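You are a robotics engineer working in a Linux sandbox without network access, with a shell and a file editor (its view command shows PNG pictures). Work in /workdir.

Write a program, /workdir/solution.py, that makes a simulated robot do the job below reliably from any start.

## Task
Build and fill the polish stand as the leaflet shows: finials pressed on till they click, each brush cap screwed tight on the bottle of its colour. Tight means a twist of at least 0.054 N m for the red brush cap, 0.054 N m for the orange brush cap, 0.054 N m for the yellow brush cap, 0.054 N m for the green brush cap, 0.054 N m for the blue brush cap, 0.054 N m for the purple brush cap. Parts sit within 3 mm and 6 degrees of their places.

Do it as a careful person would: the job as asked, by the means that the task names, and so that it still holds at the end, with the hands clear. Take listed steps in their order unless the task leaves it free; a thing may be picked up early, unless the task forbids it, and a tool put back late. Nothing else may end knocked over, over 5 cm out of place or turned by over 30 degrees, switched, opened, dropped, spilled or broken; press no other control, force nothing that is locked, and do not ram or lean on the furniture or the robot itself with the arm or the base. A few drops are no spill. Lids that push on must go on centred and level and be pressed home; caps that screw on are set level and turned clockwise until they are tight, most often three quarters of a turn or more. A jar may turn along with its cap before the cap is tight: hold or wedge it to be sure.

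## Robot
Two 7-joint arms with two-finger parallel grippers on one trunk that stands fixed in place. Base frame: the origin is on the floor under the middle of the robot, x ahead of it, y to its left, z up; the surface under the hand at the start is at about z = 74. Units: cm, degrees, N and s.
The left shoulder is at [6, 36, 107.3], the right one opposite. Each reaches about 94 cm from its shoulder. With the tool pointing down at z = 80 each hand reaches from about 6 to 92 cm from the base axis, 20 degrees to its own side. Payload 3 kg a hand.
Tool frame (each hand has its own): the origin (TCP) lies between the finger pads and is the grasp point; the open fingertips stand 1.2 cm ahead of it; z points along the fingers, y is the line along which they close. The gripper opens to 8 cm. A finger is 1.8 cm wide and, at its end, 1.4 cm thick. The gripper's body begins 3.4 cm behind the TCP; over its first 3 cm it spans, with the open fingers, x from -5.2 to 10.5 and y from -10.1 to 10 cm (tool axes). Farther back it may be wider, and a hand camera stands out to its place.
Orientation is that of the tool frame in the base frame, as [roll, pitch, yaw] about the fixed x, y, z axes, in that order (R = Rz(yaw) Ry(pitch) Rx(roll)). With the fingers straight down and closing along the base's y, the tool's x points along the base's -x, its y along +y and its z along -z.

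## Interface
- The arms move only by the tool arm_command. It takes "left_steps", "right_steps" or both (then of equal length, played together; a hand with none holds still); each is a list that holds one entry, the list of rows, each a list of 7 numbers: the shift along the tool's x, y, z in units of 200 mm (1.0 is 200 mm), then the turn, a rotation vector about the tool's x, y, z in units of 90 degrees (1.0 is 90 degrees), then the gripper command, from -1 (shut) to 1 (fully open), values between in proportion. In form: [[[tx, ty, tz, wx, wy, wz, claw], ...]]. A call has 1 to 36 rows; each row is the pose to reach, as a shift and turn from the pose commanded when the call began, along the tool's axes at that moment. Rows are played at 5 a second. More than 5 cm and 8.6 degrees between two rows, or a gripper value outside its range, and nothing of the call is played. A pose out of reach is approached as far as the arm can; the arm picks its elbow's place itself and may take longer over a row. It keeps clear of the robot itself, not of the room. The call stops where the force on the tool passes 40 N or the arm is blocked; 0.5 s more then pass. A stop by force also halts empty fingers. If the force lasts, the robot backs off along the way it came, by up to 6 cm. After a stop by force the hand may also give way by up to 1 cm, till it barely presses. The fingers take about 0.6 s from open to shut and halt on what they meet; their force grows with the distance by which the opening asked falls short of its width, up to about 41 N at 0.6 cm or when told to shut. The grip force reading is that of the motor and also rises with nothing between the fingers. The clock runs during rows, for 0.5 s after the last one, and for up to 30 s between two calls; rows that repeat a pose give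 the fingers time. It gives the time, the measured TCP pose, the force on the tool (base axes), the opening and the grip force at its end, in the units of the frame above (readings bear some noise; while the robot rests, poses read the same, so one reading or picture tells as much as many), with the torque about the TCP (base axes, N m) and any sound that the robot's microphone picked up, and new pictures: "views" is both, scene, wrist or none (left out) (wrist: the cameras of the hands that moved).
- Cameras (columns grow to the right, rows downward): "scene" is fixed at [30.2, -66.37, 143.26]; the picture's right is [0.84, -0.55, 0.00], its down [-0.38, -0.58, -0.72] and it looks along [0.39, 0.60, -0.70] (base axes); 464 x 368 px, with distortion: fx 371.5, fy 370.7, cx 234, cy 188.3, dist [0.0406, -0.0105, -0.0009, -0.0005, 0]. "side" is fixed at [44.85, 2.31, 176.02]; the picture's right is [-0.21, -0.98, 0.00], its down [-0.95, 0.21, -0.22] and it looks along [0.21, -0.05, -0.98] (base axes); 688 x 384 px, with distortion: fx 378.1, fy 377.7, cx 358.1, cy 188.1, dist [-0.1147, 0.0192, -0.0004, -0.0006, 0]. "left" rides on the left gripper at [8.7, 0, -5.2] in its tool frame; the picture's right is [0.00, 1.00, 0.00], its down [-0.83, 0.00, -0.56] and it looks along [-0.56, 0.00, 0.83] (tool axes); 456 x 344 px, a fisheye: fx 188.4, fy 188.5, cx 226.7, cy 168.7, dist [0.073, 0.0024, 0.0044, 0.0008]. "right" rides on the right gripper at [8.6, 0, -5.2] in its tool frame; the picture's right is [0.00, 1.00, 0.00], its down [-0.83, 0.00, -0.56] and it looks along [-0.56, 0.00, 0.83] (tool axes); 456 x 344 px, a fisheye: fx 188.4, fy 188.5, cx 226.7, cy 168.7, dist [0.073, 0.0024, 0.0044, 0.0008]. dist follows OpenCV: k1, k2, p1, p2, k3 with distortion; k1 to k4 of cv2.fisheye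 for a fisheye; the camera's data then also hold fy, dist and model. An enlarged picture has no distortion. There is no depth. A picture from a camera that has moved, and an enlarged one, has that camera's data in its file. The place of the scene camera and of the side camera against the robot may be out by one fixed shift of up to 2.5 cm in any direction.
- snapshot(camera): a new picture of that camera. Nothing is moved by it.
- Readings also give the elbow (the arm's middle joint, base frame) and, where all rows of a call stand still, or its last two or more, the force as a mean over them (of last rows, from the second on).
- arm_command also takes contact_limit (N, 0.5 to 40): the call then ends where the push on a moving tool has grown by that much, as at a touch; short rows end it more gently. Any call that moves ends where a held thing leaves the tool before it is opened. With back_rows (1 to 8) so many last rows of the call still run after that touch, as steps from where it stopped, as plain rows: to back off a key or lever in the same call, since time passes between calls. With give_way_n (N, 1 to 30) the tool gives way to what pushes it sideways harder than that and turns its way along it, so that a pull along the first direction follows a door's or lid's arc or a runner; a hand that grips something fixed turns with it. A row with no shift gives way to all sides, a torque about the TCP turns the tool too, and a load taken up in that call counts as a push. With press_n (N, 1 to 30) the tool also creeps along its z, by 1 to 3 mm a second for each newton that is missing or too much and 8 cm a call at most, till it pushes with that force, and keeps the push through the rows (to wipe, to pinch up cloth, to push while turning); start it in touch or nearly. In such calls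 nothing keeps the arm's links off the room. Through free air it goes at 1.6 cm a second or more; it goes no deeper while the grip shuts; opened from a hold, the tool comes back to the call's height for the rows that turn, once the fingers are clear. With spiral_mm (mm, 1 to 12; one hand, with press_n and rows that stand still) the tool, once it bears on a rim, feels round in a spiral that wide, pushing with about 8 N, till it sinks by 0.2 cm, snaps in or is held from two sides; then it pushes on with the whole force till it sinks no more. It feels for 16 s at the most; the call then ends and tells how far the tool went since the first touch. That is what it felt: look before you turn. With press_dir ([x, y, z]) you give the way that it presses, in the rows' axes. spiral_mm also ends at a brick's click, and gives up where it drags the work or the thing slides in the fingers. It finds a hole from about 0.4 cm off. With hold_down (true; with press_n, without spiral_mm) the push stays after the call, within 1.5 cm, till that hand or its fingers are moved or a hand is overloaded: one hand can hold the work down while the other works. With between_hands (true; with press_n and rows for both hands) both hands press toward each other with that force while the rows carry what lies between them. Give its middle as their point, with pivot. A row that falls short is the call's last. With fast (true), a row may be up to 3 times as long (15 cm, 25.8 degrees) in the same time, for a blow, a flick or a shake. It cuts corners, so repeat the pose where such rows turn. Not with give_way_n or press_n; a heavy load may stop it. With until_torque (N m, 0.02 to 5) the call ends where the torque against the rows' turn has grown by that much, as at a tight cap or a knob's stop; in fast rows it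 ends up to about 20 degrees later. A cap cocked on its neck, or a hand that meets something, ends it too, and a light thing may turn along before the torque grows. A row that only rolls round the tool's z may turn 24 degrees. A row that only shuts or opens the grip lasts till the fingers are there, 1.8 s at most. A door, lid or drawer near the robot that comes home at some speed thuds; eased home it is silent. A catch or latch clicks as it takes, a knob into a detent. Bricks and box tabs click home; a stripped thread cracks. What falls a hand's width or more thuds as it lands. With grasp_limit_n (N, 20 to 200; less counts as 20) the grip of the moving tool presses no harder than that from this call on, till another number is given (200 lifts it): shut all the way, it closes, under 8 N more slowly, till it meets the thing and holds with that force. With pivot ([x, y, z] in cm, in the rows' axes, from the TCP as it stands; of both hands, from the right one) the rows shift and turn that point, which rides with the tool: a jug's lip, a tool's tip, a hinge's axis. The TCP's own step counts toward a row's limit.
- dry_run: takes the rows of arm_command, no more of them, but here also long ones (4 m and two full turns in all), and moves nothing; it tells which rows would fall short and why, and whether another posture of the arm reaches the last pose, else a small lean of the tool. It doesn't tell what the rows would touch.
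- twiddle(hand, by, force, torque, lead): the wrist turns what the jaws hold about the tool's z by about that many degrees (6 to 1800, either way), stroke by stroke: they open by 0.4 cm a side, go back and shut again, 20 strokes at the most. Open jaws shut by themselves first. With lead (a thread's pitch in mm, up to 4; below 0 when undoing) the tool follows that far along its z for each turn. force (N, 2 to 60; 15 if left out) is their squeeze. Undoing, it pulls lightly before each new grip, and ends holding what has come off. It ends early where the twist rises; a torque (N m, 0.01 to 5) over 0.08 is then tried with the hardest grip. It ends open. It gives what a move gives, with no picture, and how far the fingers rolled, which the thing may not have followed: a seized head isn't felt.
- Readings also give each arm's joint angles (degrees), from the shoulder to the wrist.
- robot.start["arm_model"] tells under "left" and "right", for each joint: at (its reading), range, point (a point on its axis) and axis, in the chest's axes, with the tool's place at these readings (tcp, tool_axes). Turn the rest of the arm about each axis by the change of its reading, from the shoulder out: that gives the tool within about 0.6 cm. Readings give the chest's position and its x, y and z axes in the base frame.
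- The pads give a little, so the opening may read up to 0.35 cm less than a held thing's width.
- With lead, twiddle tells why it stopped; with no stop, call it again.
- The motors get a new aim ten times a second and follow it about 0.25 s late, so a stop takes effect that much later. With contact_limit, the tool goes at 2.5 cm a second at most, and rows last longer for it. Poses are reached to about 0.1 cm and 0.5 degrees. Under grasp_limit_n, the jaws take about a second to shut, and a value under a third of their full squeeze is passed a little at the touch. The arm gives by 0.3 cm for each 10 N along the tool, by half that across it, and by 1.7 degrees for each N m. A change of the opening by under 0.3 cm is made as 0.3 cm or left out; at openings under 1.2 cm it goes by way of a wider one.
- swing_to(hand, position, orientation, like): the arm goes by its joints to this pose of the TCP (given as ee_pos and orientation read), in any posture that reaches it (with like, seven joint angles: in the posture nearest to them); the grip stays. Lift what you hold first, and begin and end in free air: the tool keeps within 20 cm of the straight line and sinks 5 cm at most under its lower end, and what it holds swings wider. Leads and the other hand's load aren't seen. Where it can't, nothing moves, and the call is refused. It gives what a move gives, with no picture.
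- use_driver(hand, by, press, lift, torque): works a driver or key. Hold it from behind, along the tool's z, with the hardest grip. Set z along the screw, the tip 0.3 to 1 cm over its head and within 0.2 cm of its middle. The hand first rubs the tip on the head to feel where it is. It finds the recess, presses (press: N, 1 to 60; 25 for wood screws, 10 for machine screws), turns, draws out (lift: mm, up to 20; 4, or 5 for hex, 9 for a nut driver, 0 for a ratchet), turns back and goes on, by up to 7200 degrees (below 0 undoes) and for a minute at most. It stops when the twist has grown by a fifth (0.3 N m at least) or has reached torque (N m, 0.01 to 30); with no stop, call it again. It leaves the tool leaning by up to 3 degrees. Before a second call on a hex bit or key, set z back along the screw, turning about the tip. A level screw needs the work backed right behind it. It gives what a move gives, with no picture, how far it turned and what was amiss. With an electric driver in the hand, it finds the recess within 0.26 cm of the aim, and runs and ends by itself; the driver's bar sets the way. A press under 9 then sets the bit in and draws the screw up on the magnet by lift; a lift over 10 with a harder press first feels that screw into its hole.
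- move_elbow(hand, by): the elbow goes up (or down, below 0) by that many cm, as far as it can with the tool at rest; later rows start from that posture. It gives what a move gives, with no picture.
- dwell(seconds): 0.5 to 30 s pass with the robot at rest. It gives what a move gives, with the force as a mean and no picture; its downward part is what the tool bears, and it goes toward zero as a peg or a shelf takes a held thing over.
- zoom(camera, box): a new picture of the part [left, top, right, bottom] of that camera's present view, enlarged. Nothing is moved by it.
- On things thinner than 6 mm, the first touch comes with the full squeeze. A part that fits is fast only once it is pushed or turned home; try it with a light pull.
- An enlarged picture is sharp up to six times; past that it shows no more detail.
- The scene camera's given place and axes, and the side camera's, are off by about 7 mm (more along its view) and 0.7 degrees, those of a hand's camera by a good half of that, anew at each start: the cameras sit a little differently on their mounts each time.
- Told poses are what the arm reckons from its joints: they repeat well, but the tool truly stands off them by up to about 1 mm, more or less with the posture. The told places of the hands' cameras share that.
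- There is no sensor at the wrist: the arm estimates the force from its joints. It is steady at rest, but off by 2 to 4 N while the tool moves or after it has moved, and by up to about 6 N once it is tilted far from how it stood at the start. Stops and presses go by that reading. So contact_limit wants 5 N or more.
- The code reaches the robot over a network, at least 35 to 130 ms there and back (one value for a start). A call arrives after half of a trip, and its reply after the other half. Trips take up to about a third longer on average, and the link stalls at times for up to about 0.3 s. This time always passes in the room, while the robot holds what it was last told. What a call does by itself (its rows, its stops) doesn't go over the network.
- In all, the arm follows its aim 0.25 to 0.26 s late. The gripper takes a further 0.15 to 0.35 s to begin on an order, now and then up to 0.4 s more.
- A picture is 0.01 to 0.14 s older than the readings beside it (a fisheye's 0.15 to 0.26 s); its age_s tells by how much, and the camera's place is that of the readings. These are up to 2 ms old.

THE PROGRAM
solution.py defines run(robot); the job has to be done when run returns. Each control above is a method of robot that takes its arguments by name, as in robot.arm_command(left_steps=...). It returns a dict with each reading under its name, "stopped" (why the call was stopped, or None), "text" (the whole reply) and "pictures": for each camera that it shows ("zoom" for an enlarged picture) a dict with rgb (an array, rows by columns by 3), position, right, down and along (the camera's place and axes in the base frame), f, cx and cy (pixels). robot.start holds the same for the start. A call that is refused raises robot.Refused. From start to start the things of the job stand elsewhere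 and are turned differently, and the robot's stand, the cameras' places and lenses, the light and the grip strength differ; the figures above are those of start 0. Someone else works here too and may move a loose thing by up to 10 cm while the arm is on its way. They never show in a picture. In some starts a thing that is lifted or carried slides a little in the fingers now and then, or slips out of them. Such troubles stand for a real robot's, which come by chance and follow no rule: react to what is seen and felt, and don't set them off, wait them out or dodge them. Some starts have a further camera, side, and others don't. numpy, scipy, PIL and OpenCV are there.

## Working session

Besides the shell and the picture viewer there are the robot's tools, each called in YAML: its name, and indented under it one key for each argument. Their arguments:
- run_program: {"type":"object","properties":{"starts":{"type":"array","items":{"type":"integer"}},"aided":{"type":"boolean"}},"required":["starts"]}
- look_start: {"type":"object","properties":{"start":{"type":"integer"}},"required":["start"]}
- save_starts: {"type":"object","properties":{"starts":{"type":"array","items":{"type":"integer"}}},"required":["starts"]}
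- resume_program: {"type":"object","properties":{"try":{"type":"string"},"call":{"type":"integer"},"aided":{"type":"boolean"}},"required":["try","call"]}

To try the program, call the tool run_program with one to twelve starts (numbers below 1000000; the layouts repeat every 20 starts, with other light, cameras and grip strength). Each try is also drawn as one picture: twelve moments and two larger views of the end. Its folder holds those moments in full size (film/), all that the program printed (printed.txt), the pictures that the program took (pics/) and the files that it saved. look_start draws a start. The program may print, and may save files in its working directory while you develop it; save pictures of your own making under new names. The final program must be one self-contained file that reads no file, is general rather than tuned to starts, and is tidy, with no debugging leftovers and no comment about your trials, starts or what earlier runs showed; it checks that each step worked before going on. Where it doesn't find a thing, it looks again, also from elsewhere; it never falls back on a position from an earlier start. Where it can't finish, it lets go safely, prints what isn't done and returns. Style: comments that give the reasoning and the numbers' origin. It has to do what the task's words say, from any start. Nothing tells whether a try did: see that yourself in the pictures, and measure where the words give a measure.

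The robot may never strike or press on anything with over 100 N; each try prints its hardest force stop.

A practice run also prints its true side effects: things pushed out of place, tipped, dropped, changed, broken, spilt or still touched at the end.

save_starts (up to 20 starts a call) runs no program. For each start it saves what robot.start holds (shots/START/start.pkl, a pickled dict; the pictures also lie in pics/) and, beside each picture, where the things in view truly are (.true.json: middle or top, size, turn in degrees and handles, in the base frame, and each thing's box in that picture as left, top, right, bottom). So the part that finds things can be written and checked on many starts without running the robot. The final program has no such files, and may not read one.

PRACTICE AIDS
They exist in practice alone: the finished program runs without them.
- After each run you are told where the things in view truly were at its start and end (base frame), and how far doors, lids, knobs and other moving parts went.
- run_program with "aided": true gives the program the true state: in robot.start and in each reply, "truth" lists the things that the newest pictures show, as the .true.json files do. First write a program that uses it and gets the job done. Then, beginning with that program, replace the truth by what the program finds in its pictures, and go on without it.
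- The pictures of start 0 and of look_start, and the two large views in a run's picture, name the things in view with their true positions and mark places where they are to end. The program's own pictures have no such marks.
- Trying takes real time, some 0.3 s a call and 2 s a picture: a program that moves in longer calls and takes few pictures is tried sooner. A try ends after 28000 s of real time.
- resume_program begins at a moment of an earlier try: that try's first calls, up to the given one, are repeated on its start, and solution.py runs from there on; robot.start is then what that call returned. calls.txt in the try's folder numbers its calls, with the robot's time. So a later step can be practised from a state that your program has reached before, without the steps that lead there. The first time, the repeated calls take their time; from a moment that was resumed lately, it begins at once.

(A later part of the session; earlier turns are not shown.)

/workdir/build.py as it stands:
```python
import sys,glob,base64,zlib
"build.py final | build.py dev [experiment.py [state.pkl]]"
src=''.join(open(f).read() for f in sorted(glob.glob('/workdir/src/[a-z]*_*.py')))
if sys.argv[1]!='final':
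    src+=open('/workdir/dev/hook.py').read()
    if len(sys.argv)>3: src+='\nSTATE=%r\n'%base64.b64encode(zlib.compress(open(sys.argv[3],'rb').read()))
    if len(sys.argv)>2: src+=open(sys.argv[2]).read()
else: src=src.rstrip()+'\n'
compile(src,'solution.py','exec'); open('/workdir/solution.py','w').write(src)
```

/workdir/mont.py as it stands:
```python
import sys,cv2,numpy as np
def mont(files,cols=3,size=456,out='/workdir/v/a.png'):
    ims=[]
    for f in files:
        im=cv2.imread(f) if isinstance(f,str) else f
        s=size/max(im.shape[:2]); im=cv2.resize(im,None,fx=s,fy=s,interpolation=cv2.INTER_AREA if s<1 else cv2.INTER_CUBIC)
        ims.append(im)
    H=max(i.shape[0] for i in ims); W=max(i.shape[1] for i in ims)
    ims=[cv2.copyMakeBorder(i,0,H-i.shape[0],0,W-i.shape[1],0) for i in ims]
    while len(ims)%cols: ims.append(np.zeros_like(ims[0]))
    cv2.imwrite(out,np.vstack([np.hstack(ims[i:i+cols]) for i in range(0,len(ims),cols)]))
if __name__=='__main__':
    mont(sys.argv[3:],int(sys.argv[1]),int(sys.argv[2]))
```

```bash
cd /workdir && cat dev/planall.py && cat dev/rp.py && time python3 dev/planall.py 2>&1 | tail -50
```

```text
"offline: plans every step of every layout from the true poses"
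exec(open('/workdir/dev/rp.py').read())
R=[]; note=lambda *a: R.append(a)
Arm.can_reach=lambda s,p: True
Scene.use=lambda s,a:a
SC=pickle.load(open('dev/scenes.pkl','rb'))
ST=pickle.load(open('runs/030_start90/st_00.pkl','rb'))
def scene(i):
    j=restore(None,ST)
    for t in j.all: t.T=None; t.base=None
    for k,c,T in SC[i]:
        t=next(t for t in j.all if t.kind==k and t.colour==c and t.T is None); t.T=T.copy()
    for c in j.caps.values():
        if c.T is None: c.T=j.caps['red'].T.copy()
    j.find_rack(); j.holder.T=j.sign.T@shift(z=-.4); j.sign.base=j.holder
    return j
class Done(Exception): pass
def trial(j):
    out=[]
    def pick(thing,move): out.append('%s%.0f'%(move.arm.side[0],move.cost)); move.arm.held=thing
    def put(arm,place): arm.held.T=place.T; arm.held.base=place.base; arm.held=None; out.append('>')
    def approach(arm,thing,grasp):
        out.append(str(R[-1]))
        if thing is j.sign: raise Done
    j.pick,j.put,j.approach=pick,put,approach; j.let_go=lambda a:0
    for a in j.arms: a.go=lambda *a,**k:0
    for thing,place in j.steps():
        try: arm=j.fetch(thing,place)
        except Done: break
        except Setback as s: out.append('FAIL '+thing.name)
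        for a in j.arms: a.held=None
        thing.T,thing.base=place.T,place.base
        if thing.kind=='cap':
            try: j.upright_over(thing,min(grasps('cap'),key=lambda g:g.cost).pose,2.95)
            except Setback: out.append('NOTURN '+thing.name)
            thing.T=thing.T@shift(z=-.45)
        if thing.kind=='finial':
            try: j.upright_over(thing,shift(z=FINIAL_HEIGHT+1.2)@DOWN,0)
            except Setback: out.append('NOPRESS')
    return ' '.join(out)
if __name__=='__main__':
    for i in map(int,sys.argv[1:]) if sys.argv[1:] else range(20):
        t=time.time(); print(i,trial(scene(i)).replace('array',''),'%.0fs'%(time.time()-t),flush=True)
"replay helpers: loads all src and the hook, rebuilds a measure's inputs"
import sys,glob,pickle,os,time
sys.path.insert(0,'/workdir'); os.chdir('/tmp')
for f in sorted(glob.glob('/workdir/src/[a-z]*_*.py'))+['/workdir/dev/hook.py']: exec(compile(open(f).read(),f,'exec'))
SAVE=False; Scene.measure=_measure; print=_print
os.chdir('/workdir')
from mont import mont
def view_of(d,n,arm,sag=np.eye(4),gap=8.0):
    v=View(pickle.load(open(f'{d}/p{n:03d}.pkl','rb')),arm,gap); v.sag=sag; v.n=n; return v
def replay(d,n):
    st,side,vs,subj=pickle.load(open(f'{d}/m{n:03d}.pkl','rb'))
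    j=restore(None,st); arm=getattr(j,side)
    return j,arm,[view_of(d,k,arm,sag,gap) for k,sag,gap in vs],[j.all[i] for i in subj]
def big(v,subjects,things,z=2,box=None):
    g=v.image**(1/GAMMA); im=np.ascontiguousarray(np.clip(g[:,:,::-1]*(150/np.percentile(g,75)),0,255).astype(np.uint8))
    im=cv2.resize(im,None,fx=z,fy=z,interpolation=cv2.INTER_CUBIC)
    for t in subjects:
        P,tg,w=v.edges(t,things)
        if not len(P): continue
        ac,off,d=v.match(P,tg,3)
        for a,c,o,dd in zip(v.project(P),ac,off,d):
            q=lambda p:tuple(np.round(((p+.5)*z-.5)*16).astype(int))
            cv2.circle(im,q(a),16,(0,255,0) if dd>0 else (0,0,255),-1,cv2.LINE_AA,4)
            if dd>0: cv2.line(im,q(a),q(a+c*o),(255,0,255),1,cv2.LINE_AA,4)
    if box: im=im[box[1]*z:box[3]*z,box[0]*z:box[2]*z]
    return im
0 r1 r2 r2 r2 r1 l1 l1 r2 l3 r1 l1 l0 l0 l0 l0 l0 l0 ('plan', 'left', 27, ([ -5.95,   0.  ,  15.8 ,   0.  , 172.5 ,  -0.  ]), np.float64(10.57750034487289)) 17s
1 r0 r2 r2 r1 r2 l1 r1 r1 l1 r1 r1 l0 l1 l1 l0 l1 l1 ('plan', 'right', 0, ([   6.1 ,   -0.  ,   15.75, -173.87,    0.  ,   46.59]), np.float64(0.4520537967192807)) 18s
2 r0 r2 r2 r3 r2 r1 r1 r1 r1 r1 r2 r1 l0 l1 l2 r1 l1 ('plan', 'left', 0, ([ -6.25,   0.  ,  15.6 ,   0.  , 120.  ,  -0.  ]), np.float64(1.6609845558660608)) 21s
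3 r1 r2 r2 r1 r1 l1 r1 r1 r1 r1 r1 l1 l0 l1 l0 l1 l1 ('plan', 'right', 0, ([   6.22,   -0.  ,   15.64, -161.44,    0.  ,   79.61]), np.float64(1.6307086386715057)) 18s
4 r0 r2 r2 r1 r1 r1 r1 r1 r1 r1 r1 l1 l1 l1 r1 r1 l1 ('plan', 'left', 0, ([ -6.18,   0.  ,  15.68,   0.  , 135.  ,  -0.  ]), np.float64(0.8965704517973114)) 16s
5 r1 r2 r2 r2 r1 r1 r1 r1 l1 r1 r1 r1 l1 l1 r1 r1 l1 ('plan', 'right', 0, ([   6.18,   -0.  ,   15.68, -166.3 ,    0.  ,   68.88]), np.float64(0.7898769309453048)) 18s
6 r2 r2 r2 r2 r2 r1 r1 r1 l4 r1 r1 l1 l0 l1 l1 r1 l1 ('plan', 'left', 0, ([ -6.25,   0.  ,  15.6 ,   0.  , 120.  ,  -0.  ]), np.float64(1.8923751998027771)) 17s
7 r2 r2 r2 r2 r1 r1 r1 r1 r1 r2 r2 l1 l0 l1 l1 r1 l1 ('plan', 'right', 0, ([   6.25,   -0.  ,   15.6 , -155.88,    0.  ,   90.  ]), np.float64(1.6639773965137017)) 17s
8 ('rake', 'right', 2, 12) r3 r2 r2 r2 r2 r1 r1 r1 r1 r1 r1 r0 l1 r3 r1 r1 r1 ('plan', 'right', 12, ([   6.18,   -0.  ,   15.68, -166.3 ,    0.  ,   68.88]), np.float64(2.296918988810085)) 16s
9 r1 r2 r2 r2 r1 r1 r1 r1 r2 l1 r1 l1 l0 l1 l1 l1 l1 ('plan', 'right', 12, ([   6.1 ,   -0.  ,   15.75, -173.87,    0.  ,   46.59]), np.float64(2.2443335169550074)) 18s
10 r0 l2 r2 l3 r1 l1 l1 r3 l1 l1 l1 l0 l0 l0 l0 l0 l0 ('plan', 'left', 18, ([  5.85,   0.  ,  15.8 ,   0.  , 172.5 ,   0.  ]), np.float64(5.520778593199923)) 20s
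11 ('rake', 'right', 2, 12) r1 r2 r2 r2 r2 r1 r1 r1 r1 r1 r2 l2 l0 l1 l1 r1 l1 ('plan', 'right', 0, ([   6.25,   -0.  ,   15.6 , -155.88,    0.  ,   90.  ]), np.float64(3.04470987011535)) 21s
12 r1 r2 r2 r2 r1 r1 r1 r1 l1 r1 r2 l1 l0 l1 l1 r1 l1 ('plan', 'right', 0, ([   6.22,   -0.  ,   15.64, -161.44,    0.  ,   79.61]), np.float64(0.9616032280807786)) 16s
13 r0 r2 r2 r3 r3 r1 r1 r2 l2 r1 r1 l1 l0 l1 l1 r1 l1 ('plan', 'left', 12, ([ -6.18,   0.  ,  15.68,   0.  , 135.  ,  -0.  ]), np.float64(2.2522943229494228)) 20s
14 r0 r2 r2 r2 r2 r1 r1 r1 r1 r1 r1 r1 l1 l1 r1 r1 l1 ('plan', 'right', 0, ([   6.25,   -0.  ,   15.6 , -155.88,    0.  ,   90.  ]), np.float64(1.8169029836153365)) 20s
15 r0 r2 r2 r1 r1 l1 r1 r8 r1 r1 l6 l0 l0 l1 l0 r1 l1 ('plan', 'left', 0, ([ -6.22,   0.  ,  15.64,   0.  , 127.5 ,  -0.  ]), np.float64(1.6060163152358244)) 21s
16 r1 r2 r2 r1 r2 r1 r1 r1 l1 r1 l5 r0 l1 l1 r1 r1 l1 ('plan', 'left', 0, ([ -6.1 ,   0.  ,  15.75,   0.  , 150.  ,  -0.  ]), np.float64(0.349061702227238)) 19s
17 r1 r2 r2 r1 r1 l1 r1 r1 r1 r1 r1 l1 l1 l1 l0 r1 l1 ('plan', 'right', 12, ([   6.18,   -0.  ,   15.68, -166.3 ,    0.  ,   68.88]), np.float64(2.2701102949845002)) 17s
18 r1 r2 r2 r1 r1 l1 r1 r1 r1 l1 l2 r1 l0 l1 l1 r1 l1 ('plan', 'left', 0, ([ -6.18,   0.  ,  15.68,   0.  , 135.  ,  -0.  ]), np.float64(0.7951633065643352)) 18s
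19 r0 r2 r2 r1 r1 l1 r1 r2 r1 r1 r1 l0 l0 l1 r1 r1 l1 ('plan', 'left', 0, ([ -6.18,   0.  ,  15.68,   0.  , 135.  ,  -0.  ]), np.float64(0.6176523474337694)) 19s
real	6m9.686s
user	6m8.480s
sys	0m0.550s
```

```bash
cd /workdir && python3 build.py dev dev/full.py && cat dev/full.py
```

```text
_run=run
_persist=Job.persist
def persist(s,thing,place):
    save(s,'%02d'%len(glob.glob('st_*.pkl'))); log('==== STEP',thing.name,'cpu %.0f'%time.process_time())
    if thing is s.riser: dump(s)
    return _persist(s,thing,place)
Job.persist=persist
import glob
def run(robot):
    try: _run(Spy(robot))
    except Exception: print(traceback.format_exc()[-1500:])
```

run_program:
  starts: [112,113,114,115,116,117,118,119,120,122,128,130]

```text
start 112: the program ran to its end; ended at 1249 s after 531 calls; force stops 0; side effects: none; picture: runs/037_start112/film.png
truly, at the start (base frame, cm): marble slab middle [67.2, -18.6, 78.0], turned -99.0 degrees; riser block middle [82.1, -42.3, 75.7], turned -86.0 degrees; well bar middle [55.9, -44.5, 74.7], turned -109.0 degrees; well bar middle [72.2, -49.7, 74.7], turned -81.0 degrees; colour sign middle [88.1, -1.5, 82.6], turned -110.0 degrees; red polish bottle middle [67.8, 11.0, 76.3], turned -92.0 degrees; orange polish bottle middle [54.2, -3.7, 76.3], turned -89.0 degrees; yellow polish bottle middle [66.8, 19.2, 76.3], turned -74.0 degrees; green polish bottle middle [49.5, 14.5, 76.3], turned -68.0 degrees; blue polish bottle middle [55.5, 10.2, 76.3], turned -102.0 degrees; purple polish bottle middle [60.1, 0.2, 76.3], turned -108.0 degrees; brass finial middle [84.5, -18.6, 74.9], turned -64.0 degrees; brass finial middle [80.1, -25.1, 74.9], turned -68.0 degrees; red brush cap middle [75.2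, 15.8, 77.8], turned -94.0 degrees; orange brush cap middle [74.3, 3.2, 77.8], turned -94.0 degrees; yellow brush cap middle [75.8, 24.2, 77.8], turned -94.0 degrees
truly, at the end (base frame, cm): marble slab middle [67.2, -18.6, 78.0], turned -99.0 degrees; riser block middle [68.4, -18.8, 77.9], turned -99.0 degrees; well bar middle [62.3, -17.8, 76.9], turned -99.0 degrees; well bar middle [68.4, -18.8, 80.3], turned -99.0 degrees; colour sign middle [73.3, -19.6, 82.8], turned -99.0 degrees; red polish bottle middle [63.2, -11.9, 78.5], turned -99.0 degrees; orange polish bottle middle [62.2, -17.8, 78.5], turned 171.0 degrees; yellow polish bottle middle [61.3, -23.7, 78.5], turned -99.0 degrees; green polish bottle middle [69.3, -12.9, 81.9], turned -99.0 degrees; blue polish bottle middle [68.4, -18.8, 81.9], turned -99.0 degrees; purple polish bottle middle [67.4, -24.7, 81.9], turned -100.0 degrees; brass finial middle [66.8, -28.5, 82.0], turned -43.0 degrees; brass finial middle [69.9, -9.1, 82.0], turned -32.0 degrees; red brush cap middle [63.2, -11.9, 80.2], turned 76.0 degrees; orange brush cap middle [62.2, -17.8, 80.2], turned 76.0 degrees; yellow brush cap middle [61.3, -23.7, 80.2], turned 92.0 degrees
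The stand is built and filled.

start 113: the program ran to its end; ended at 1325 s after 581 calls; force stops 0; side effects: none; picture: runs/037_start113/film.png
truly, at the start (base frame, cm): marble slab middle [67.5, -17.4, 78.0], turned -90.0 degrees; riser block middle [76.3, -42.6, 75.7], turned -100.0 degrees; well bar middle [53.6, -45.8, 74.7], turned -110.0 degrees; well bar middle [66.6, -47.2, 74.7], turned -83.0 degrees; colour sign middle [90.3, 0.3, 82.6], turned -78.0 degrees; red polish bottle middle [69.2, 9.3, 76.3], turned -114.0 degrees; orange polish bottle middle [54.9, -11.0, 76.3], turned -85.0 degrees; yellow polish bottle middle [60.8, 4.0, 76.3], turned -94.0 degrees; green polish bottle middle [48.8, 12.8, 76.3], turned -83.0 degrees; blue polish bottle middle [48.8, 6.0, 76.3], turned -82.0 degrees; purple polish bottle middle [68.1, 2.1, 76.3], turned -112.0 degrees; brass finial middle [78.1, -9.2, 74.9], turned -82.0 degrees; brass finial middle [78.3, -20.0, 74.9], turned -88.0 degrees; red brush cap middle [76.0, 12.3, 77.8], turned -86.0 degrees; orange brush cap middle [76.9, -0.3, 77.8], turned -86.0 degrees; yellow brush cap middle [75.4, 20.7, 77.8], turned -86.0 degrees
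truly, at the end (base frame, cm): marble slab middle [67.5, -17.4, 78.0], turned -90.0 degrees; riser block middle [68.6, -17.4, 77.9], turned -90.0 degrees; well bar middle [62.5, -17.4, 76.9], turned -90.0 degrees; well bar middle [68.7, -17.5, 80.3], turned -90.0 degrees; colour sign middle [73.6, -17.4, 82.8], turned -90.0 degrees; red polish bottle middle [62.4, -11.4, 78.5], turned -90.0 degrees; orange polish bottle middle [62.5, -17.4, 78.5], turned -90.0 degrees; yellow polish bottle middle [62.4, -23.4, 78.5], turned -180.0 degrees; green polish bottle middle [68.7, -11.4, 81.9], turned -90.0 degrees; blue polish bottle middle [68.6, -17.5, 81.9], turned -90.0 degrees; purple polish bottle middle [68.6, -23.4, 81.9], turned 180.0 degrees; brass finial middle [68.6, -27.2, 82.0], turned 159.0 degrees; brass finial middle [68.7, -7.6, 82.0], turned -163.0 degrees; red brush cap middle [62.4, -11.4, 80.2], turned 64.0 degrees; orange brush cap middle [62.5, -17.4, 80.2], turned 79.0 degrees; yellow brush cap middle [62.4, -23.4, 80.2], turned 109.0 degrees
The stand is built and filled.

start 114: the program ran to its end; ended at 1252 s after 531 calls; force stops 0; side effects: none; picture: runs/037_start114/film.png
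truly, at the start (base frame, cm): marble slab middle [64.0, -20.4, 78.0], turned -90.0 degrees; riser block middle [77.2, -40.2, 75.7], turned -97.0 degrees; well bar middle [47.5, -40.1, 74.7], turned -81.0 degrees; well bar middle [63.3, -46.7, 74.7], turned -92.0 degrees; colour sign middle [83.1, 7.3, 82.6], turned -97.0 degrees; red polish bottle middle [65.1, 8.8, 76.3], turned -88.0 degrees; orange polish bottle middle [53.3, -2.2, 76.3], turned -107.0 degrees; yellow polish bottle middle [58.9, 4.0, 76.3], turned -98.0 degrees; green polish bottle middle [61.3, 19.8, 76.3], turned -97.0 degrees; blue polish bottle middle [56.0, 10.0, 76.3], turned -57.0 degrees; purple polish bottle middle [58.8, -3.0, 76.3], turned -62.0 degrees; brass finial middle [76.6, -23.7, 74.9], turned -109.0 degrees; brass finial middle [80.3, -18.6, 74.9], turned -83.0 degrees; red brush cap middle [74.2, 12.2, 77.8], turned -94.0 degrees; orange brush cap middle [73.4, -0.4, 77.8], turned -94.0 degrees; yellow brush cap middle [74.7, 20.5, 77.8], turned -94.0 degrees
truly, at the end (base frame, cm): marble slab middle [64.0, -20.4, 78.0], turned -90.0 degrees; riser block middle [65.2, -20.4, 77.9], turned -90.0 degrees; well bar middle [59.0, -20.4, 76.9], turned -90.0 degrees; well bar middle [65.2, -20.4, 80.3], turned -90.0 degrees; colour sign middle [70.4, -20.3, 82.8], turned -90.0 degrees; red polish bottle middle [58.9, -14.4, 78.5], turned 90.0 degrees; orange polish bottle middle [59.0, -20.4, 78.5], turned -180.0 degrees; yellow polish bottle middle [59.0, -26.4, 78.5], turned -180.0 degrees; green polish bottle middle [65.1, -14.4, 81.9], turned -90.0 degrees; blue polish bottle middle [65.2, -20.4, 81.9], turned -89.0 degrees; purple polish bottle middle [65.2, -26.4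, 81.9], turned -89.0 degrees; brass finial middle [65.2, -30.2, 82.0], turned -108.0 degrees; brass finial middle [65.1, -10.6, 82.0], turned -52.0 degrees; red brush cap middle [58.9, -14.4, 80.2], turned 44.0 degrees; orange brush cap middle [59.0, -20.4, 80.2], turned 73.0 degrees; yellow brush cap middle [59.0, -26.4, 80.2], turned 87.0 degrees
Setback at the purple bottle: the purple bottle has slipped out of the fingers.
The stand is built and filled.

start 115: the program ran to its end; ended at 1308 s after 562 calls; force stops 0; side effects: none; picture: runs/037_start115/film.png
truly, at the start (base frame, cm): marble slab middle [61.0, -17.6, 78.0], turned -84.0 degrees; riser block middle [76.3, -44.9, 75.7], turned -89.0 degrees; well bar middle [49.1, -44.0, 74.7], turned -78.0 degrees; well bar middle [68.4, -42.9, 74.7], turned -89.0 degrees; colour sign middle [86.3, 5.1, 82.6], turned -81.0 degrees; red polish bottle middle [64.5, 10.0, 76.3], turned -86.0 degrees; orange polish bottle middle [59.1, 1.7, 76.3], turned -117.0 degrees; yellow polish bottle middle [79.0, 17.7, 76.3], turned -54.0 degrees; green polish bottle middle [53.4, 6.2, 76.3], turned -83.0 degrees; blue polish bottle middle [50.4, -1.0, 76.3], turned -86.0 degrees; purple polish bottle middle [64.2, -0.9, 76.3], turned -109.0 degrees; brass finial middle [78.2, -30.6, 74.9], turned -130.0 degrees; brass finial middle [75.1, -25.3, 74.9], turned -90.0 degrees; red brush cap middle [72.5, 13.4, 77.8], turned -90.0 degrees; orange brush cap middle [72.4, 0.8, 77.8], turned -90.0 degrees; yellow brush cap middle [72.5, 21.8, 77.8], turned -90.0 degrees
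truly, at the end (base frame, cm): marble slab middle [61.0, -17.6, 78.0], turned -84.0 degrees; riser block middle [62.3, -17.5, 77.9], turned -84.0 degrees; well bar middle [56.0, -18.0, 76.9], turned -85.0 degrees; well bar middle [62.2, -17.5, 80.3], turned -85.0 degrees; colour sign middle [67.2, -16.9, 82.8], turned -84.0 degrees; red polish bottle middle [55.4, -12.1, 78.5], turned -84.0 degrees; orange polish bottle middle [56.0, -18.1, 78.5], turned -174.0 degrees; yellow polish bottle middle [56.6, -24.0, 78.5], turned -173.0 degrees; green polish bottle middle [61.6, -11.5, 81.9], turned -84.0 degrees; blue polish bottle middle [62.2, -17.5, 81.9], turned -83.0 degrees; purple polish bottle middle [62.8, -23.4, 81.9], turned -174.0 degrees; brass finial middle [63.2, -27.2, 82.0], turned -109.0 degrees; brass finial middle [61.2, -7.7, 82.0], turned -70.0 degrees; red brush cap middle [55.4, -12.1, 80.2], turned 81.0 degrees; orange brush cap middle [56.0, -18.1, 80.2], turned 66.0 degrees; yellow brush cap middle [56.6, -24.0, 80.2], turned 67.0 degrees
Setback at the purple bottle: the purple bottle has slipped out of the fingers.
Setback at the orange bottle: the orange bottle is not where it was.
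The stand is built and filled.

start 116: the program ran to its end; ended at 1261 s after 544 calls; force stops 0; side effects: none; picture: runs/037_start116/film.png
truly, at the start (base frame, cm): marble slab middle [64.5, -19.6, 78.0], turned -80.0 degrees; riser block middle [76.9, -47.2, 75.7], turned -84.0 degrees; well bar middle [50.7, -47.5, 74.7], turned -105.0 degrees; well bar middle [63.2, -45.5, 74.7], turned -87.0 degrees; colour sign middle [84.7, 2.8, 82.6], turned -67.0 degrees; red polish bottle middle [66.4, 9.4, 76.3], turned -101.0 degrees; orange polish bottle middle [46.5, -11.1, 76.3], turned -72.0 degrees; yellow polish bottle middle [64.7, 20.9, 76.3], turned -112.0 degrees; green polish bottle middle [51.4, 4.8, 76.3], turned -88.0 degrees; blue polish bottle middle [46.2, -4.9, 76.3], turned -50.0 degrees; purple polish bottle middle [55.7, -1.8, 76.3], turned -111.0 degrees; brass finial middle [77.1, -16.0, 74.9], turned -76.0 degrees; brass finial middle [77.2, -26.1, 74.9], turned -106.0 degrees; red brush cap middle [74.1, 10.7, 77.8], turned -91.0 degrees; orange brush cap middle [73.8, -1.9, 77.8], turned -91.0 degrees; yellow brush cap middle [74.3, 19.1, 77.8], turned -91.0 degrees
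truly, at the end (base frame, cm): marble slab middle [64.5, -19.6, 78.0], turned -80.0 degrees; riser block middle [65.7, -19.4, 77.9], turned -80.0 degrees; well bar middle [59.5, -20.5, 76.9], turned -81.0 degrees; well bar middle [65.7, -19.4, 80.3], turned -81.0 degrees; colour sign middle [70.7, -18.5, 82.8], turned -80.0 degrees; red polish bottle middle [58.5, -14.6, 78.5], turned 100.0 degrees; orange polish bottle middle [59.6, -20.5, 78.5], turned -170.0 degrees; yellow polish bottle middle [60.5, -26.4, 78.5], turned 101.0 degrees; green polish bottle middle [64.7, -13.5, 81.9], turned -80.0 degrees; blue polish bottle middle [65.7, -19.4, 81.9], turned -81.0 degrees; purple polish bottle middle [66.7, -25.3, 81.9], turned -80.0 degrees; brass finial middle [67.3, -29.1, 82.0], turned 173.0 degrees; brass finial middle [64.0, -9.8, 82.0], turned 173.0 degrees; red brush cap middle [58.5, -14.6, 80.2], turned 54.0 degrees; orange brush cap middle [59.6, -20.5, 80.2], turned 69.0 degrees; yellow brush cap middle [60.5, -26.4, 80.2], turned 113.0 degrees
The stand is built and filled.

start 117: the program ran to its end; ended at 486 s after 213 calls; force stops 0; side effects: none; picture: runs/037_start117/film.png
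truly, at the start (base frame, cm): marble slab middle [63.3, -18.4, 78.0], turned -83.0 degrees; riser block middle [76.3, -45.5, 75.7], turned -91.0 degrees; well bar middle [55.2, -46.0, 74.7], turned -71.0 degrees; well bar middle [65.9, -48.0, 74.7], turned -84.0 degrees; colour sign middle [89.9, -0.9, 82.6], turned -100.0 degrees; red polish bottle middle [64.7, 6.2, 76.3], turned -90.0 degrees; orange polish bottle middle [47.5, -4.8, 76.3], turned -72.0 degrees; yellow polish bottle middle [65.1, 12.5, 76.3], turned -91.0 degrees; green polish bottle middle [46.9, 15.4, 76.3], turned -75.0 degrees; blue polish bottle middle [60.2, -0.5, 76.3], turned -104.0 degrees; purple polish bottle middle [76.5, -9.0, 76.3], turned -72.0 degrees; brass finial middle [76.7, -24.7, 74.9], turned -101.0 degrees; brass finial middle [76.4, -18.0, 74.9], turned -115.0 degrees; red brush cap middle [75.7, 13.2, 77.8], turned -92.0 degrees; orange brush cap middle [75.2, 0.6, 77.8], turned -92.0 degrees; yellow brush cap middle [76.1, 21.6, 77.8], turned -92.0 degrees
truly, at the end (base frame, cm): marble slab middle [63.3, -18.4, 78.0], turned -83.0 degrees; riser block middle [64.5, -18.3, 77.9], turned -83.0 degrees; well bar middle [58.4, -19.0, 76.9], turned -83.0 degrees; well bar middle [64.5, -18.3, 80.3], turned -83.0 degrees; colour sign middle [89.9, -0.9, 82.6], turned -100.0 degrees; red polish bottle middle [64.7, 6.2, 76.3], turned -90.0 degrees; orange polish bottle middle [47.5, -4.8, 76.3], turned -72.0 degrees; yellow polish bottle middle [65.1, 12.5, 76.3], turned -91.0 degrees; green polish bottle middle [63.7, -12.4, 81.9], turned -83.0 degrees; blue polish bottle middle [59.3, -34.5, 75.3], turned -129.0 degrees; purple polish bottle middle [76.5, -9.0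, 76.3], turned -72.0 degrees; brass finial middle [63.3, -8.5, 82.0], turned -79.0 degrees; brass finial middle [65.7, -28.0, 82.0], turned -93.0 degrees; red brush cap middle [75.7, 13.2, 77.8], turned -92.0 degrees; orange brush cap middle [75.2, 0.6, 77.8], turned -92.0 degrees; yellow brush cap middle [76.1, 21.6, 77.8], turned -92.0 degrees
Setback at the blue bottle: the blue bottle is not where it was.
Setback at the blue bottle: the blue bottle has slipped out of the fingers.
Setback at the blue bottle: neither hand can bring the blue bottle to its place.
Setback at the blue bottle: neither hand can bring the blue bottle to its place.
Setback at the blue bottle: neither hand can bring the blue bottle to its place.
Setback at the blue bottle: neither hand can bring the blue bottle to its place.
Giving up: neither hand can bring the blue bottle to its place. Not done: red bottle, orange bottle, yellow bottle, blue bottle, purple bottle, red cap, orange cap, yellow cap, green cap, blue cap, purple cap, sign.

start 118: the program ran to its end; ended at 1325 s after 581 calls; force stops 0; side effects: none; picture: runs/037_start118/film.png
truly, at the start (base frame, cm): marble slab middle [63.7, -17.1, 78.0], turned -103.0 degrees; riser block middle [74.5, -45.4, 75.7], turned -89.0 degrees; well bar middle [57.6, -49.2, 74.7], turned -97.0 degrees; well bar middle [67.3, -45.0, 74.7], turned -89.0 degrees; colour sign middle [88.5, 1.8, 82.6], turned -59.0 degrees; red polish bottle middle [64.4, 5.9, 76.3], turned -70.0 degrees; orange polish bottle middle [46.2, -4.1, 76.3], turned -125.0 degrees; yellow polish bottle middle [66.4, 13.4, 76.3], turned -85.0 degrees; green polish bottle middle [66.9, 19.9, 76.3], turned -118.0 degrees; blue polish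 bottle middle [60.3, 11.3, 76.3], turned -125.0 degrees; purple polish bottle middle [58.3, 1.0, 76.3], turned -113.0 degrees; brass finial middle [79.4, -17.1, 74.9], turned -109.0 degrees; brass finial middle [76.7, -29.3, 74.9], turned -89.0 degrees; red brush cap middle [74.3, 14.0, 77.8], turned -80.0 degrees; orange brush cap middle [76.4, 1.6, 77.8], turned -80.0 degrees; yellow brush cap middle [72.9, 22.3, 77.8], turned -80.0 degrees
truly, at the end (base frame, cm): marble slab middle [63.7, -17.1, 78.0], turned -103.0 degrees; riser block middle [64.8, -17.4, 77.9], turned -103.0 degrees; well bar middle [64.8, -17.4, 80.3], turned -103.0 degrees; well bar middle [58.8, -15.9, 76.9], turned -104.0 degrees; colour sign middle [69.7, -18.5, 82.8], turned -103.0 degrees; red polish bottle middle [60.2, -10.1, 78.5], turned -104.0 degrees; orange polish bottle middle [58.8, -15.9, 78.5], turned -13.0 degrees; yellow polish bottle middle [57.4, -21.8, 78.5], turned -103.0 degrees; green polish bottle middle [66.2, -11.5, 81.9], turned 167.0 degrees; blue polish bottle middle [64.8, -17.4, 81.9], turned -102.0 degrees; purple polish bottle middle [63.4, -23.3, 81.9], turned -103.0 degrees; brass finial middle [67.1, -7.8, 82.0], turned -80.0 degrees; brass finial middle [62.6, -26.9, 82.0], turned -87.0 degrees; red brush cap middle [60.2, -10.1, 80.2], turned 71.0 degrees; orange brush cap middle [58.8, -15.9, 80.2], turned 102.0 degrees; yellow brush cap middle [57.4, -21.8, 80.2], turned 85.0 degrees
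Setback at the riser: the riser is not where it was.
The stand is built and filled.

start 119: the program ran to its end; ended at 1615 s after 708 calls; force stops 0; side effects: none; picture: runs/037_start119/film.png
truly, at the start (base frame, cm): marble slab middle [64.5, -17.4, 78.0], turned -99.0 degrees; riser block middle [79.4, -43.5, 75.7], turned -88.0 degrees; well bar middle [47.0, -38.1, 74.7], turned -106.0 degrees; well bar middle [66.8, -47.9, 74.7], turned -104.0 degrees; colour sign middle [86.6, 4.9, 82.6], turned -67.0 degrees; red polish bottle middle [66.7, 8.1, 76.3], turned -77.0 degrees; orange polish bottle middle [50.7, -9.6, 76.3], turned -72.0 degrees; yellow polish bottle middle [64.2, 15.5, 76.3], turned -66.0 degrees; green polish bottle middle [61.5, 20.6, 76.3], turned -82.0 degrees; blue polish bottle middle [52.4, 3.2, 76.3], turned -59.0 degrees; purple polish bottle middle [63.9, 3.0, 76.3], turned -107.0 degrees; brass finial middle [77.6, -21.3, 74.9], turned -75.0 degrees; brass finial middle [77.0, -26.8, 74.9], turned -116.0 degrees; red brush cap middle [72.5, 14.5, 77.8], turned -91.0 degrees; orange brush cap middle [72.2, 1.9, 77.8], turned -91.0 degrees; yellow brush cap middle [72.8, 22.9, 77.8], turned -91.0 degrees
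truly, at the end (base frame, cm): marble slab middle [64.5, -17.4, 78.0], turned -99.0 degrees; riser block middle [65.7, -17.6, 77.9], turned -99.0 degrees; well bar middle [65.7, -17.6, 80.3], turned -99.0 degrees; well bar middle [59.6, -16.7, 76.9], turned -99.0 degrees; colour sign middle [70.7, -18.4, 82.8], turned -99.0 degrees; red polish bottle middle [60.4, -10.8, 78.5], turned -99.0 degrees; orange polish bottle middle [59.5, -16.7, 78.5], turned -99.0 degrees; yellow polish bottle middle [58.6, -22.6, 78.5], turned -99.0 degrees; green polish bottle middle [66.6, -11.7, 81.9], turned -99.0 degrees; blue polish bottle middle [65.7, -17.6, 81.9], turned -98.0 degrees; purple polish bottle middle [64.8, -23.5, 81.9], turned 171.0 degrees; brass finial middle [64.2, -27.3, 82.0], turned -53.0 degrees; brass finial middle [67.1, -7.9, 82.0], turned -110.0 degrees; red brush cap middle [60.4, -10.8, 80.2], turned 80.0 degrees; orange brush cap middle [59.5, -16.7, 80.2], turned 81.0 degrees; yellow brush cap middle [58.6, -22.6, 80.2], turned 51.0 degrees
Setback at the well bar: the well bar is not where it was.
Setback at the blue cap: the blue cap does not go in.
Setback at the blue cap: the blue cap did not run down its thread.
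The stand is built and filled.

start 120: the program ran to its end; ended at 1182 s after 522 calls; force stops 0; side effects: none; picture: runs/037_start120/film.png
truly, at the start (base frame, cm): marble slab middle [62.2, -5.0, 78.0], turned -88.0 degrees; riser block middle [74.8, -27.5, 75.7], turned -90.0 degrees; well bar middle [48.8, -33.4, 74.7], turned -88.0 degrees; well bar middle [67.7, -33.2, 74.7], turned -88.0 degrees; colour sign middle [93.0, 7.6, 82.6], turned -100.0 degrees; red polish bottle middle [66.1, 15.6, 76.3], turned -91.0 degrees; orange polish bottle middle [53.3, 10.7, 76.3], turned -63.0 degrees; yellow polish bottle middle [65.7, 30.5, 76.3], turned -117.0 degrees; green polish bottle middle [65.5, 24.6, 76.3], turned -60.0 degrees; blue polish bottle middle [48.5, 16.8, 76.3], turned -67.0 degrees; purple polish bottle middle [78.4, -2.1, 76.3], turned -92.0 degrees; brass finial middle [75.1, -6.4, 74.9], turned -79.0 degrees; brass finial middle [80.2, -23.3, 74.9], turned -62.0 degrees; red brush cap middle [76.0, 22.2, 77.8], turned -87.0 degrees; orange brush cap middle [76.6, 9.6, 77.8], turned -87.0 degrees; yellow brush cap middle [75.6, 30.6, 77.8], turned -87.0 degrees
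truly, at the end (base frame, cm): marble slab middle [62.2, -5.0, 78.0], turned -88.0 degrees; riser block middle [63.4, -5.0, 77.9], turned -88.0 degrees; well bar middle [57.2, -5.1, 76.9], turned -89.0 degrees; well bar middle [63.3, -4.9, 80.3], turned -89.0 degrees; colour sign middle [68.4, -4.8, 82.8], turned -88.0 degrees; red polish bottle middle [57.0, 0.9, 78.5], turned 91.0 degrees; orange polish bottle middle [57.2, -5.1, 78.5], turned -178.0 degrees; yellow polish bottle middle [57.3, -11.1, 78.5], turned 90.0 degrees; green polish bottle middle [63.2, 1.1, 81.9], turned -179.0 degrees; blue polish bottle middle [63.3, -4.9, 81.9], turned -91.0 degrees; purple polish bottle middle [63.5, -10.9, 81.9], turned 1.0 degrees; brass finial middle [63.6, -14.7, 82.0], turned -61.0 degrees; brass finial middle [63.1, 4.9, 82.0], turned -15.0 degrees; red brush cap middle [57.0, 0.9, 80.2], turned 64.0 degrees; orange brush cap middle [57.2, -5.1, 80.2], turned 64.0 degrees; yellow brush cap middle [57.3, -11.1, 80.2], turned 62.0 degrees
Setback at the red bottle: the red bottle has slipped out of the fingers.
The stand is built and filled.

start 122: the program ran to its end; ended at 1260 s after 549 calls; force stops 0; side effects: none; picture: runs/037_start122/film.png
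truly, at the start (base frame, cm): marble slab middle [67.9, -20.0, 78.0], turned -93.0 degrees; riser block middle [78.4, -48.5, 75.7], turned -90.0 degrees; well bar middle [47.4, -37.0, 74.7], turned -93.0 degrees; well bar middle [60.5, -47.7, 74.7], turned -60.0 degrees; colour sign middle [81.3, 2.8, 82.6], turned -89.0 degrees; red polish bottle middle [65.1, -3.7, 76.3], turned -123.0 degrees; orange polish bottle middle [50.3, -7.4, 76.3], turned -122.0 degrees; yellow polish bottle middle [67.2, 18.8, 76.3], turned -69.0 degrees; green polish bottle middle [66.0, 9.4, 76.3], turned -126.0 degrees; blue polish bottle middle [49.2, 4.4, 76.3], turned -94.0 degrees; purple polish bottle middle [55.7, -1.2, 76.3], turned -63.0 degrees; brass finial middle [79.1, -17.2, 74.9], turned -115.0 degrees; brass finial middle [79.3, -22.1, 74.9], turned -89.0 degrees; red brush cap middle [74.2, 13.4, 77.8], turned -88.0 degrees; orange brush cap middle [74.6, 0.8, 77.8], turned -88.0 degrees; yellow brush cap middle [73.8, 21.8, 77.8], turned -88.0 degrees
truly, at the end (base frame, cm): marble slab middle [67.9, -20.0, 78.0], turned -93.0 degrees; riser block middle [69.1, -20.1, 77.9], turned -93.0 degrees; well bar middle [62.9, -19.8, 76.9], turned -93.0 degrees; well bar middle [69.1, -20.1, 80.3], turned -93.0 degrees; colour sign middle [74.2, -20.3, 82.8], turned -93.0 degrees; red polish bottle middle [63.2, -13.8, 78.5], turned 87.0 degrees; orange polish bottle middle [62.9, -19.8, 78.5], turned 177.0 degrees; yellow polish bottle middle [62.6, -25.8, 78.5], turned -92.0 degrees; green polish bottle middle [69.4, -14.1, 81.9], turned 177.0 degrees; blue polish bottle middle [69.1, -20.1, 81.9], turned -93.0 degrees; purple polish bottle middle [68.8, -26.1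, 81.9], turned -93.0 degrees; brass finial middle [68.6, -29.9, 82.0], turned 152.0 degrees; brass finial middle [69.5, -10.3, 82.0], turned -167.0 degrees; red brush cap middle [63.2, -13.8, 80.2], turned 59.0 degrees; orange brush cap middle [62.9, -19.8, 80.2], turned 105.0 degrees; yellow brush cap middle [62.6, -25.8, 80.2], turned 106.0 degrees
Setback at the sign: the sign does not sit in its place.
The stand is built and filled.

start 128: the program ran to its end; ended at 1254 s after 559 calls; force stops 0; side effects: none; picture: runs/037_start128/film.png
truly, at the start (base frame, cm): marble slab middle [64.2, -28.0, 78.0], turned -66.0 degrees; riser block middle [83.3, -51.8, 75.7], turned -93.0 degrees; well bar middle [56.5, -59.3, 74.7], turned -92.0 degrees; well bar middle [70.2, -56.3, 74.7], turned -71.0 degrees; colour sign middle [94.9, -17.9, 82.6], turned -111.0 degrees; red polish bottle middle [53.9, -3.6, 76.3], turned -67.0 degrees; orange polish bottle middle [58.5, -10.3, 76.3], turned -98.0 degrees; yellow polish bottle middle [66.1, 0.3, 76.3], turned -61.0 degrees; green polish bottle middle [63.1, 10.8, 76.3], turned -57.0 degrees; blue polish bottle middle [54.2, 1.5, 76.3], turned -77.0 degrees; purple polish bottle middle [67.2, -9.4, 76.3], turned -113.0 degrees; brass finial middle [84.0, -20.5, 74.9], turned -97.0 degrees; brass finial middle [83.4, -30.9, 74.9], turned -110.0 degrees; red brush cap middle [74.6, 7.8, 77.8], turned -95.0 degrees; orange brush cap middle [73.5, -4.8, 77.8], turned -95.0 degrees; yellow brush cap middle [75.4, 16.2, 77.8], turned -95.0 degrees
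truly, at the end (base frame, cm): marble slab middle [64.2, -28.0, 78.0], turned -66.0 degrees; riser block middle [65.3, -27.5, 77.9], turned -66.0 degrees; well bar middle [59.6, -30.0, 76.9], turned -66.0 degrees; well bar middle [65.3, -27.5, 80.3], turned -66.0 degrees; colour sign middle [69.8, -25.5, 82.8], turned -66.0 degrees; red polish bottle middle [57.2, -24.5, 78.5], turned -66.0 degrees; orange polish bottle middle [59.6, -30.0, 78.5], turned -156.0 degrees; yellow polish bottle middle [62.0, -35.5, 78.5], turned -67.0 degrees; green polish bottle middle [62.8, -22.0, 81.9], turned -67.0 degrees; blue polish bottle middle [65.3, -27.5, 81.9], turned -157.0 degrees; purple polish bottle middle [67.7, -32.9, 81.9], turned -66.0 degrees; brass finial middle [61.3, -18.5, 82.0], turned -28.0 degrees; brass finial middle [69.2, -36.4, 82.0], turned -146.0 degrees; red brush cap middle [57.2, -24.5, 80.2], turned 78.0 degrees; orange brush cap middle [59.6, -30.0, 80.2], turned 64.0 degrees; yellow brush cap middle [62.0, -35.5, 80.2], turned 62.0 degrees
Setback at the riser: the right hand was stopped: stopped in row 6 (right hand): the force on the tool changed by as much as was asked; the commanded pose now lies on the row's line, as far along as the tool got.
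Setback at the riser: the right hand was stopped: stopped in row 7 (right hand): the force on the tool changed by as much as was asked; the commanded pose now lies on the row's line, as far along as the tool got.
Setback at the red bottle: the red bottle has slipped out of the fingers.
The stand is built and filled.

start 130: the program ran to its end; ended at 1192 s after 506 calls; force stops 0; side effects: none; picture: runs/037_start130/film.png
truly, at the start (base frame, cm): marble slab middle [66.7, 1.5, 78.0], turned -97.0 degrees; riser block middle [77.7, -29.0, 75.7], turned -94.0 degrees; well bar middle [48.1, -21.6, 74.7], turned -102.0 degrees; well bar middle [64.4, -28.1, 74.7], turned -103.0 degrees; colour sign middle [91.7, 19.7, 82.6], turned -117.0 degrees; red polish bottle middle [54.9, 28.8, 76.3], turned -98.0 degrees; orange polish bottle middle [51.0, 21.4, 76.3], turned -113.0 degrees; yellow polish bottle middle [54.3, 38.9, 76.3], turned -91.0 degrees; green polish bottle middle [50.1, 27.7, 76.3], turned -118.0 degrees; blue polish bottle middle [59.1, 18.7, 76.3], turned -60.0 degrees; purple polish bottle middle [68.0, 17.7, 76.3], turned -103.0 degrees; brass finial middle [80.6, 1.9, 74.9], turned -94.0 degrees; brass finial middle [71.8, -13.9, 74.9], turned -91.0 degrees; red brush cap middle [74.4, 31.3, 77.8], turned -92.0 degrees; orange brush cap middle [74.0, 18.7, 77.8], turned -92.0 degrees; yellow brush cap middle [74.7, 39.7, 77.8], turned -92.0 degrees
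truly, at the end (base frame, cm): marble slab middle [66.7, 1.5, 78.0], turned -97.0 degrees; riser block middle [67.9, 1.3, 77.9], turned -97.0 degrees; well bar middle [61.7, 2.1, 76.9], turned -97.0 degrees; well bar middle [67.9, 1.3, 80.3], turned -97.0 degrees; colour sign middle [72.7, 0.8, 82.8], turned -97.0 degrees; red polish bottle middle [62.4, 8.0, 78.5], turned -97.0 degrees; orange polish bottle middle [61.7, 2.1, 78.5], turned -97.0 degrees; yellow polish bottle middle [61.0, -3.8, 78.5], turned -97.0 degrees; green polish bottle middle [68.6, 7.3, 81.9], turned 173.0 degrees; blue polish bottle middle [67.9, 1.4, 81.9], turned -98.0 degrees; purple polish bottle middle [67.2, -4.6, 81.9], turned 173.0 degrees; brass finial middle [69.0, 11.1, 82.0], turned -26.0 degrees; brass finial middle [66.7, -8.4, 82.0], turned -129.0 degrees; red brush cap middle [62.4, 8.0, 80.2], turned 96.0 degrees; orange brush cap middle [61.7, 2.1, 80.2], turned 96.0 degrees; yellow brush cap middle [61.0, -3.8, 80.2], turned 82.0 degrees
The stand is built and filled.
```

```bash
cd /workdir && cp -r src src_bak_0950 && cat dev/lg.sh && grep -n "STEP blue bottle" -A70 runs/037_start117/log.txt | cut -c1-220
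```

```text
#!/bin/bash
# lg.sh RUN PATTERN BEFORE AFTER : log lines round the first match
grep -m${5:-1} -B$3 -A$4 -E "$2" /workdir/runs/$1/log.txt | sed -e 's/hardest press of base, trunk or arm so far/HP/' -e "s/{'contact_limit': \([0-9]*\)}/c\1/" -e 's/  */ /g' | cut -c1-${W:-170}
244:==== STEP blue bottle cpu 47
245-  > plan blue bottle right [  0.    0.    3.2   0.  180.    0. ] 0.64
246-166 292 l  20  [57.02, 62.04, 105.03] [-179.8, -0.2, 179.9] F [1.8, -0.4, 0.0] g 3.29 0.0 
247-167 293 l  3  [57.05, 61.99, 105.05] [180.0, -0.2, 179.8] F [1.8, -0.3, -0.5] g 3.29 0.0 
248-168 295 r  2  [57.02, -62.02, 105.03] [179.9, 0.2, -180.0] F [-1.3, 1.0, 0.1] g 3.81 0.0 
249-169 299 r  16  [60.28, -0.62, 105.1] [-180.0, 0.3, -103.7] F [-0.1, 0.1, -0.6] g 3.81 0.1 
250-170 302 r  9  [60.26, -0.54, 83.35] [179.9, 0.3, -103.7] F [-0.9, 0.9, -1.0] g 3.81 0.1 
251-  > confirm blue bottle 0.00 [-0.  0.  0.  0.  0. -0.]
252-## Setback at the blue bottle: the blue bottle is not where it was.
253-172 304 r  2  [60.27, -0.54, 83.35] [-180.0, 0.3, -103.7] F [-0.9, 0.8, -1.0] g 4.51 0.0 
254-173 307 r  10 {'contact_limit': 15} [60.29, -0.57, 87.39] [-180.0, 0.3, -103.7] F [-1.2, 0.0, -1.3] g 4.51 0.2 
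255-174 310 r  14  [53.09, -0.59, 102.31] [-179.8, -9.9, -179.8] F [-1.5, -0.2, 0.0] g 4.51 0.0 
256-176 315 r  19  [57.06, -62.01, 105.01] [180.0, 0.0, -179.9] F [-1.3, 0.4, -1.0] g 4.51 0.1 
257-177 319 r  18  [59.0, -5.3, 102.87] [-179.9, -14.9, -105.2] F [-1.1, -0.2, 0.4] g 4.51 0.1 
258-  > seated blue bottle 0.16 [ 0.   -0.04 -0.51 -0.22  1.07  0.06]
259-  > found blue bottle [56.55  7.89 74.   -0.    0.   74.34]
260-  > plan blue bottle right [  0.    0.    3.2   0.  180.    0. ] 0.59
261-179 324 r  18  [57.07, -62.03, 105.04] [180.0, -0.2, -179.9] F [-0.6, 1.9, 0.2] g 4.51 0.0 
262-180 325 r  2  [57.07, -62.03, 105.04] [180.0, -0.2, -179.9] F [-0.6, 1.9, 0.2] g 3.81 0.1 
263-181 330 r  20  [56.6, 7.98, 83.22] [180.0, -0.1, -105.7] F [-0.6, 0.2, -0.3] g 3.81 0.0 
264-182 331 r  2  [56.62, 7.96, 83.26] [180.0, -0.1, -105.7] F [-0.6, 0.3, -0.2] g 3.81 0.2 
265-  > confirm blue bottle 0.98 [ 0.01  0.05 -0.    0.   -0.   -0.33]
266-   measure [52] sag [-0.01 -0.02  0.02] blue bottle 0.99/110 [0.03 0.   0.03]
267-184 332 r  3 {'contact_limit': 10} [56.6, 7.92, 80.7] [180.0, -0.1, -105.7] F [-0.2, 1.9, -0.7] g 3.81 0.2 
268-185 335 r  11 {'contact_limit': 10} [56.6, 7.97, 77.26] [180.0, -0.1, -105.7] F [-1.1, 0.3, 0.3] g 3.81 0.0 
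269-186 337 r  2  [56.6, 7.96, 77.15] [180.0, -0.1, -105.7] F [-0.9, -0.1, -0.7] g 2.59 30.2 
270-   measure [53] sag [ 0.02 -0.02  0.01] blue bottle 0.95/55 [ 0.04 -0.06  0.6 ]
271-  > grip [-0.07  0.   -0.07  0.02 -0.11 -0.43]
272-188 339 r  8  [56.56, 7.94, 82.66] [180.0, -0.1, -105.8] F [-1.8, 0.0, -2.3] g 2.59 30.3 
273-189 344 r  20  [57.1, -61.99, 105.03] [-179.8, 0.1, -180.0] F [-1.1, 0.9, 1.5] g 2.59 30.4 
274-190 344 r  2  [57.1, -61.99, 105.01] [-179.8, 0.1, -179.9] F [-1.1, 0.3, 0.9] g 2.59 29.9 
275-191 347 r  13  [62.21, -32.32, 105.06] [-180.0, 0.0, -114.3] F [-0.8, 0.4, 0.0] g 0.0 23.1 heard: thud | stopped in row 9 (right hand): the held thing left the tool; the commanded pose is now the measured one
276-## Setback at the blue bottle: the blue bottle has slipped out of the fingers.
277-192 348 r  2  [62.15, -32.38, 112.08] [-179.9, 0.0, -114.3] F [-1.4, 0.8, 0.4] g 0.0 23.0 
278-193 351 r  10  [55.04, -32.33, 112.0] [180.0, -9.9, 179.7] F [-1.0, 0.8, 0.1] g 0.0 23.6 
279-194 353 r  6  [55.07, -32.31, 102.23] [180.0, -10.0, 180.0] F [-0.9, 0.1, 0.4] g 0.0 23.1 
280-196 354 r  2  [55.01, -32.26, 106.76] [180.0, -9.9, 180.0] F [-1.6, 1.0, -0.6] g 0.0 23.3 
281-197 356 r  11  [60.98, -36.91, 106.8] [-179.9, -15.0, -105.0] F [-0.7, 1.3, -0.4] g 0.0 23.6 
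282-198 358 r  4  [60.99, -36.95, 102.78] [180.0, -15.1, -104.9] F [-2.1, -0.8, 0.2] g 0.0 23.4 
283-  > seated blue bottle 0.17 [ 0.01  0.02 -0.02 -0.09  0.62  0.02]
284-  > fallen blue bottle 0.86
285-  > found blue bottle [  61.07  -36.25   75.8  -111.04   40.88   96.72]
286-## Setback at the blue bottle: neither hand can bring the blue bottle to its place.
287-200 388 r  13  [53.92, -36.22, 102.27] [-180.0, -9.7, 179.9] F [-1.7, 0.5, -0.8] g 0.0 23.4 
288-202 391 r  14  [59.93, -40.86, 102.81] [-179.9, -15.2, -105.1] F [0.3, 0.9, 1.2] g 0.0 23.6 
289-  > seated blue bottle 0.18 [-0.   -0.01 -0.35 -0.03 -0.43 -0.01]
290-  > fallen blue bottle 0.87
291-  > found blue bottle [  61.04  -36.24   75.65 -108.26   40.28   98.98]
292-## Setback at the blue bottle: neither hand can bring the blue bottle to its place.
293-204 420 r  13  [53.96, -36.29, 102.27] [179.8, -10.0, -179.8] F [0.0, -0.5, 0.0] g 0.0 22.9 
294-206 424 r  14  [59.89, -40.96, 102.77] [-179.9, -15.0, -104.9] F [-0.2, -0.7, -0.9] g 0.0 23.3 
295-  > seated blue bottle 0.17 [ 0.01  0.   -0.34 -0.08 -0.18 -0.03]
296-  > fallen blue bottle 0.88
297-  > found blue bottle [  61.01  -36.28   75.69 -108.07   41.25   97.31]
298-## Setback at the blue bottle: neither hand can bring the blue bottle to its place.
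299-208 454 r  13  [53.93, -36.3, 102.22] [-179.8, -10.1, 179.8] F [0.1, 1.0, 0.2] g 0.0 23.6 
300-210 457 r  14  [59.86, -40.91, 102.77] [-179.8, -15.3, -104.9] F [-0.8, 0.6, -0.3] g 0.0 22.9 
301-  > seated blue bottle 0.15 [ 0.01  0.   -0.32 -0.11  0.25 -0.02]
302-  > fallen blue bottle 0.89
303-  > found blue bottle [  61.03  -36.21   75.62 -107.47   39.85   98.97]
304-## Setback at the blue bottle: neither hand can bring the blue bottle to its place.
305-## Giving up: neither hand can bring the blue bottle to its place. Not done: red bottle, orange bottle, yellow bottle, blue bottle, purple bottle, red cap, orange cap, yellow cap, green cap, blue cap, purple cap, sig
306-212 485 r  3  [59.84, -40.92, 106.0] [-179.8, -15.3, -104.9] F [-0.1, 0.3, -0.5] g 0.0 23.0 
307-213 486 l  2  [57.07, 62.03, 106.05] [180.0, -0.2, 179.8] F [0.7, -0.4, -1.0] g 3.29 0.0 
```

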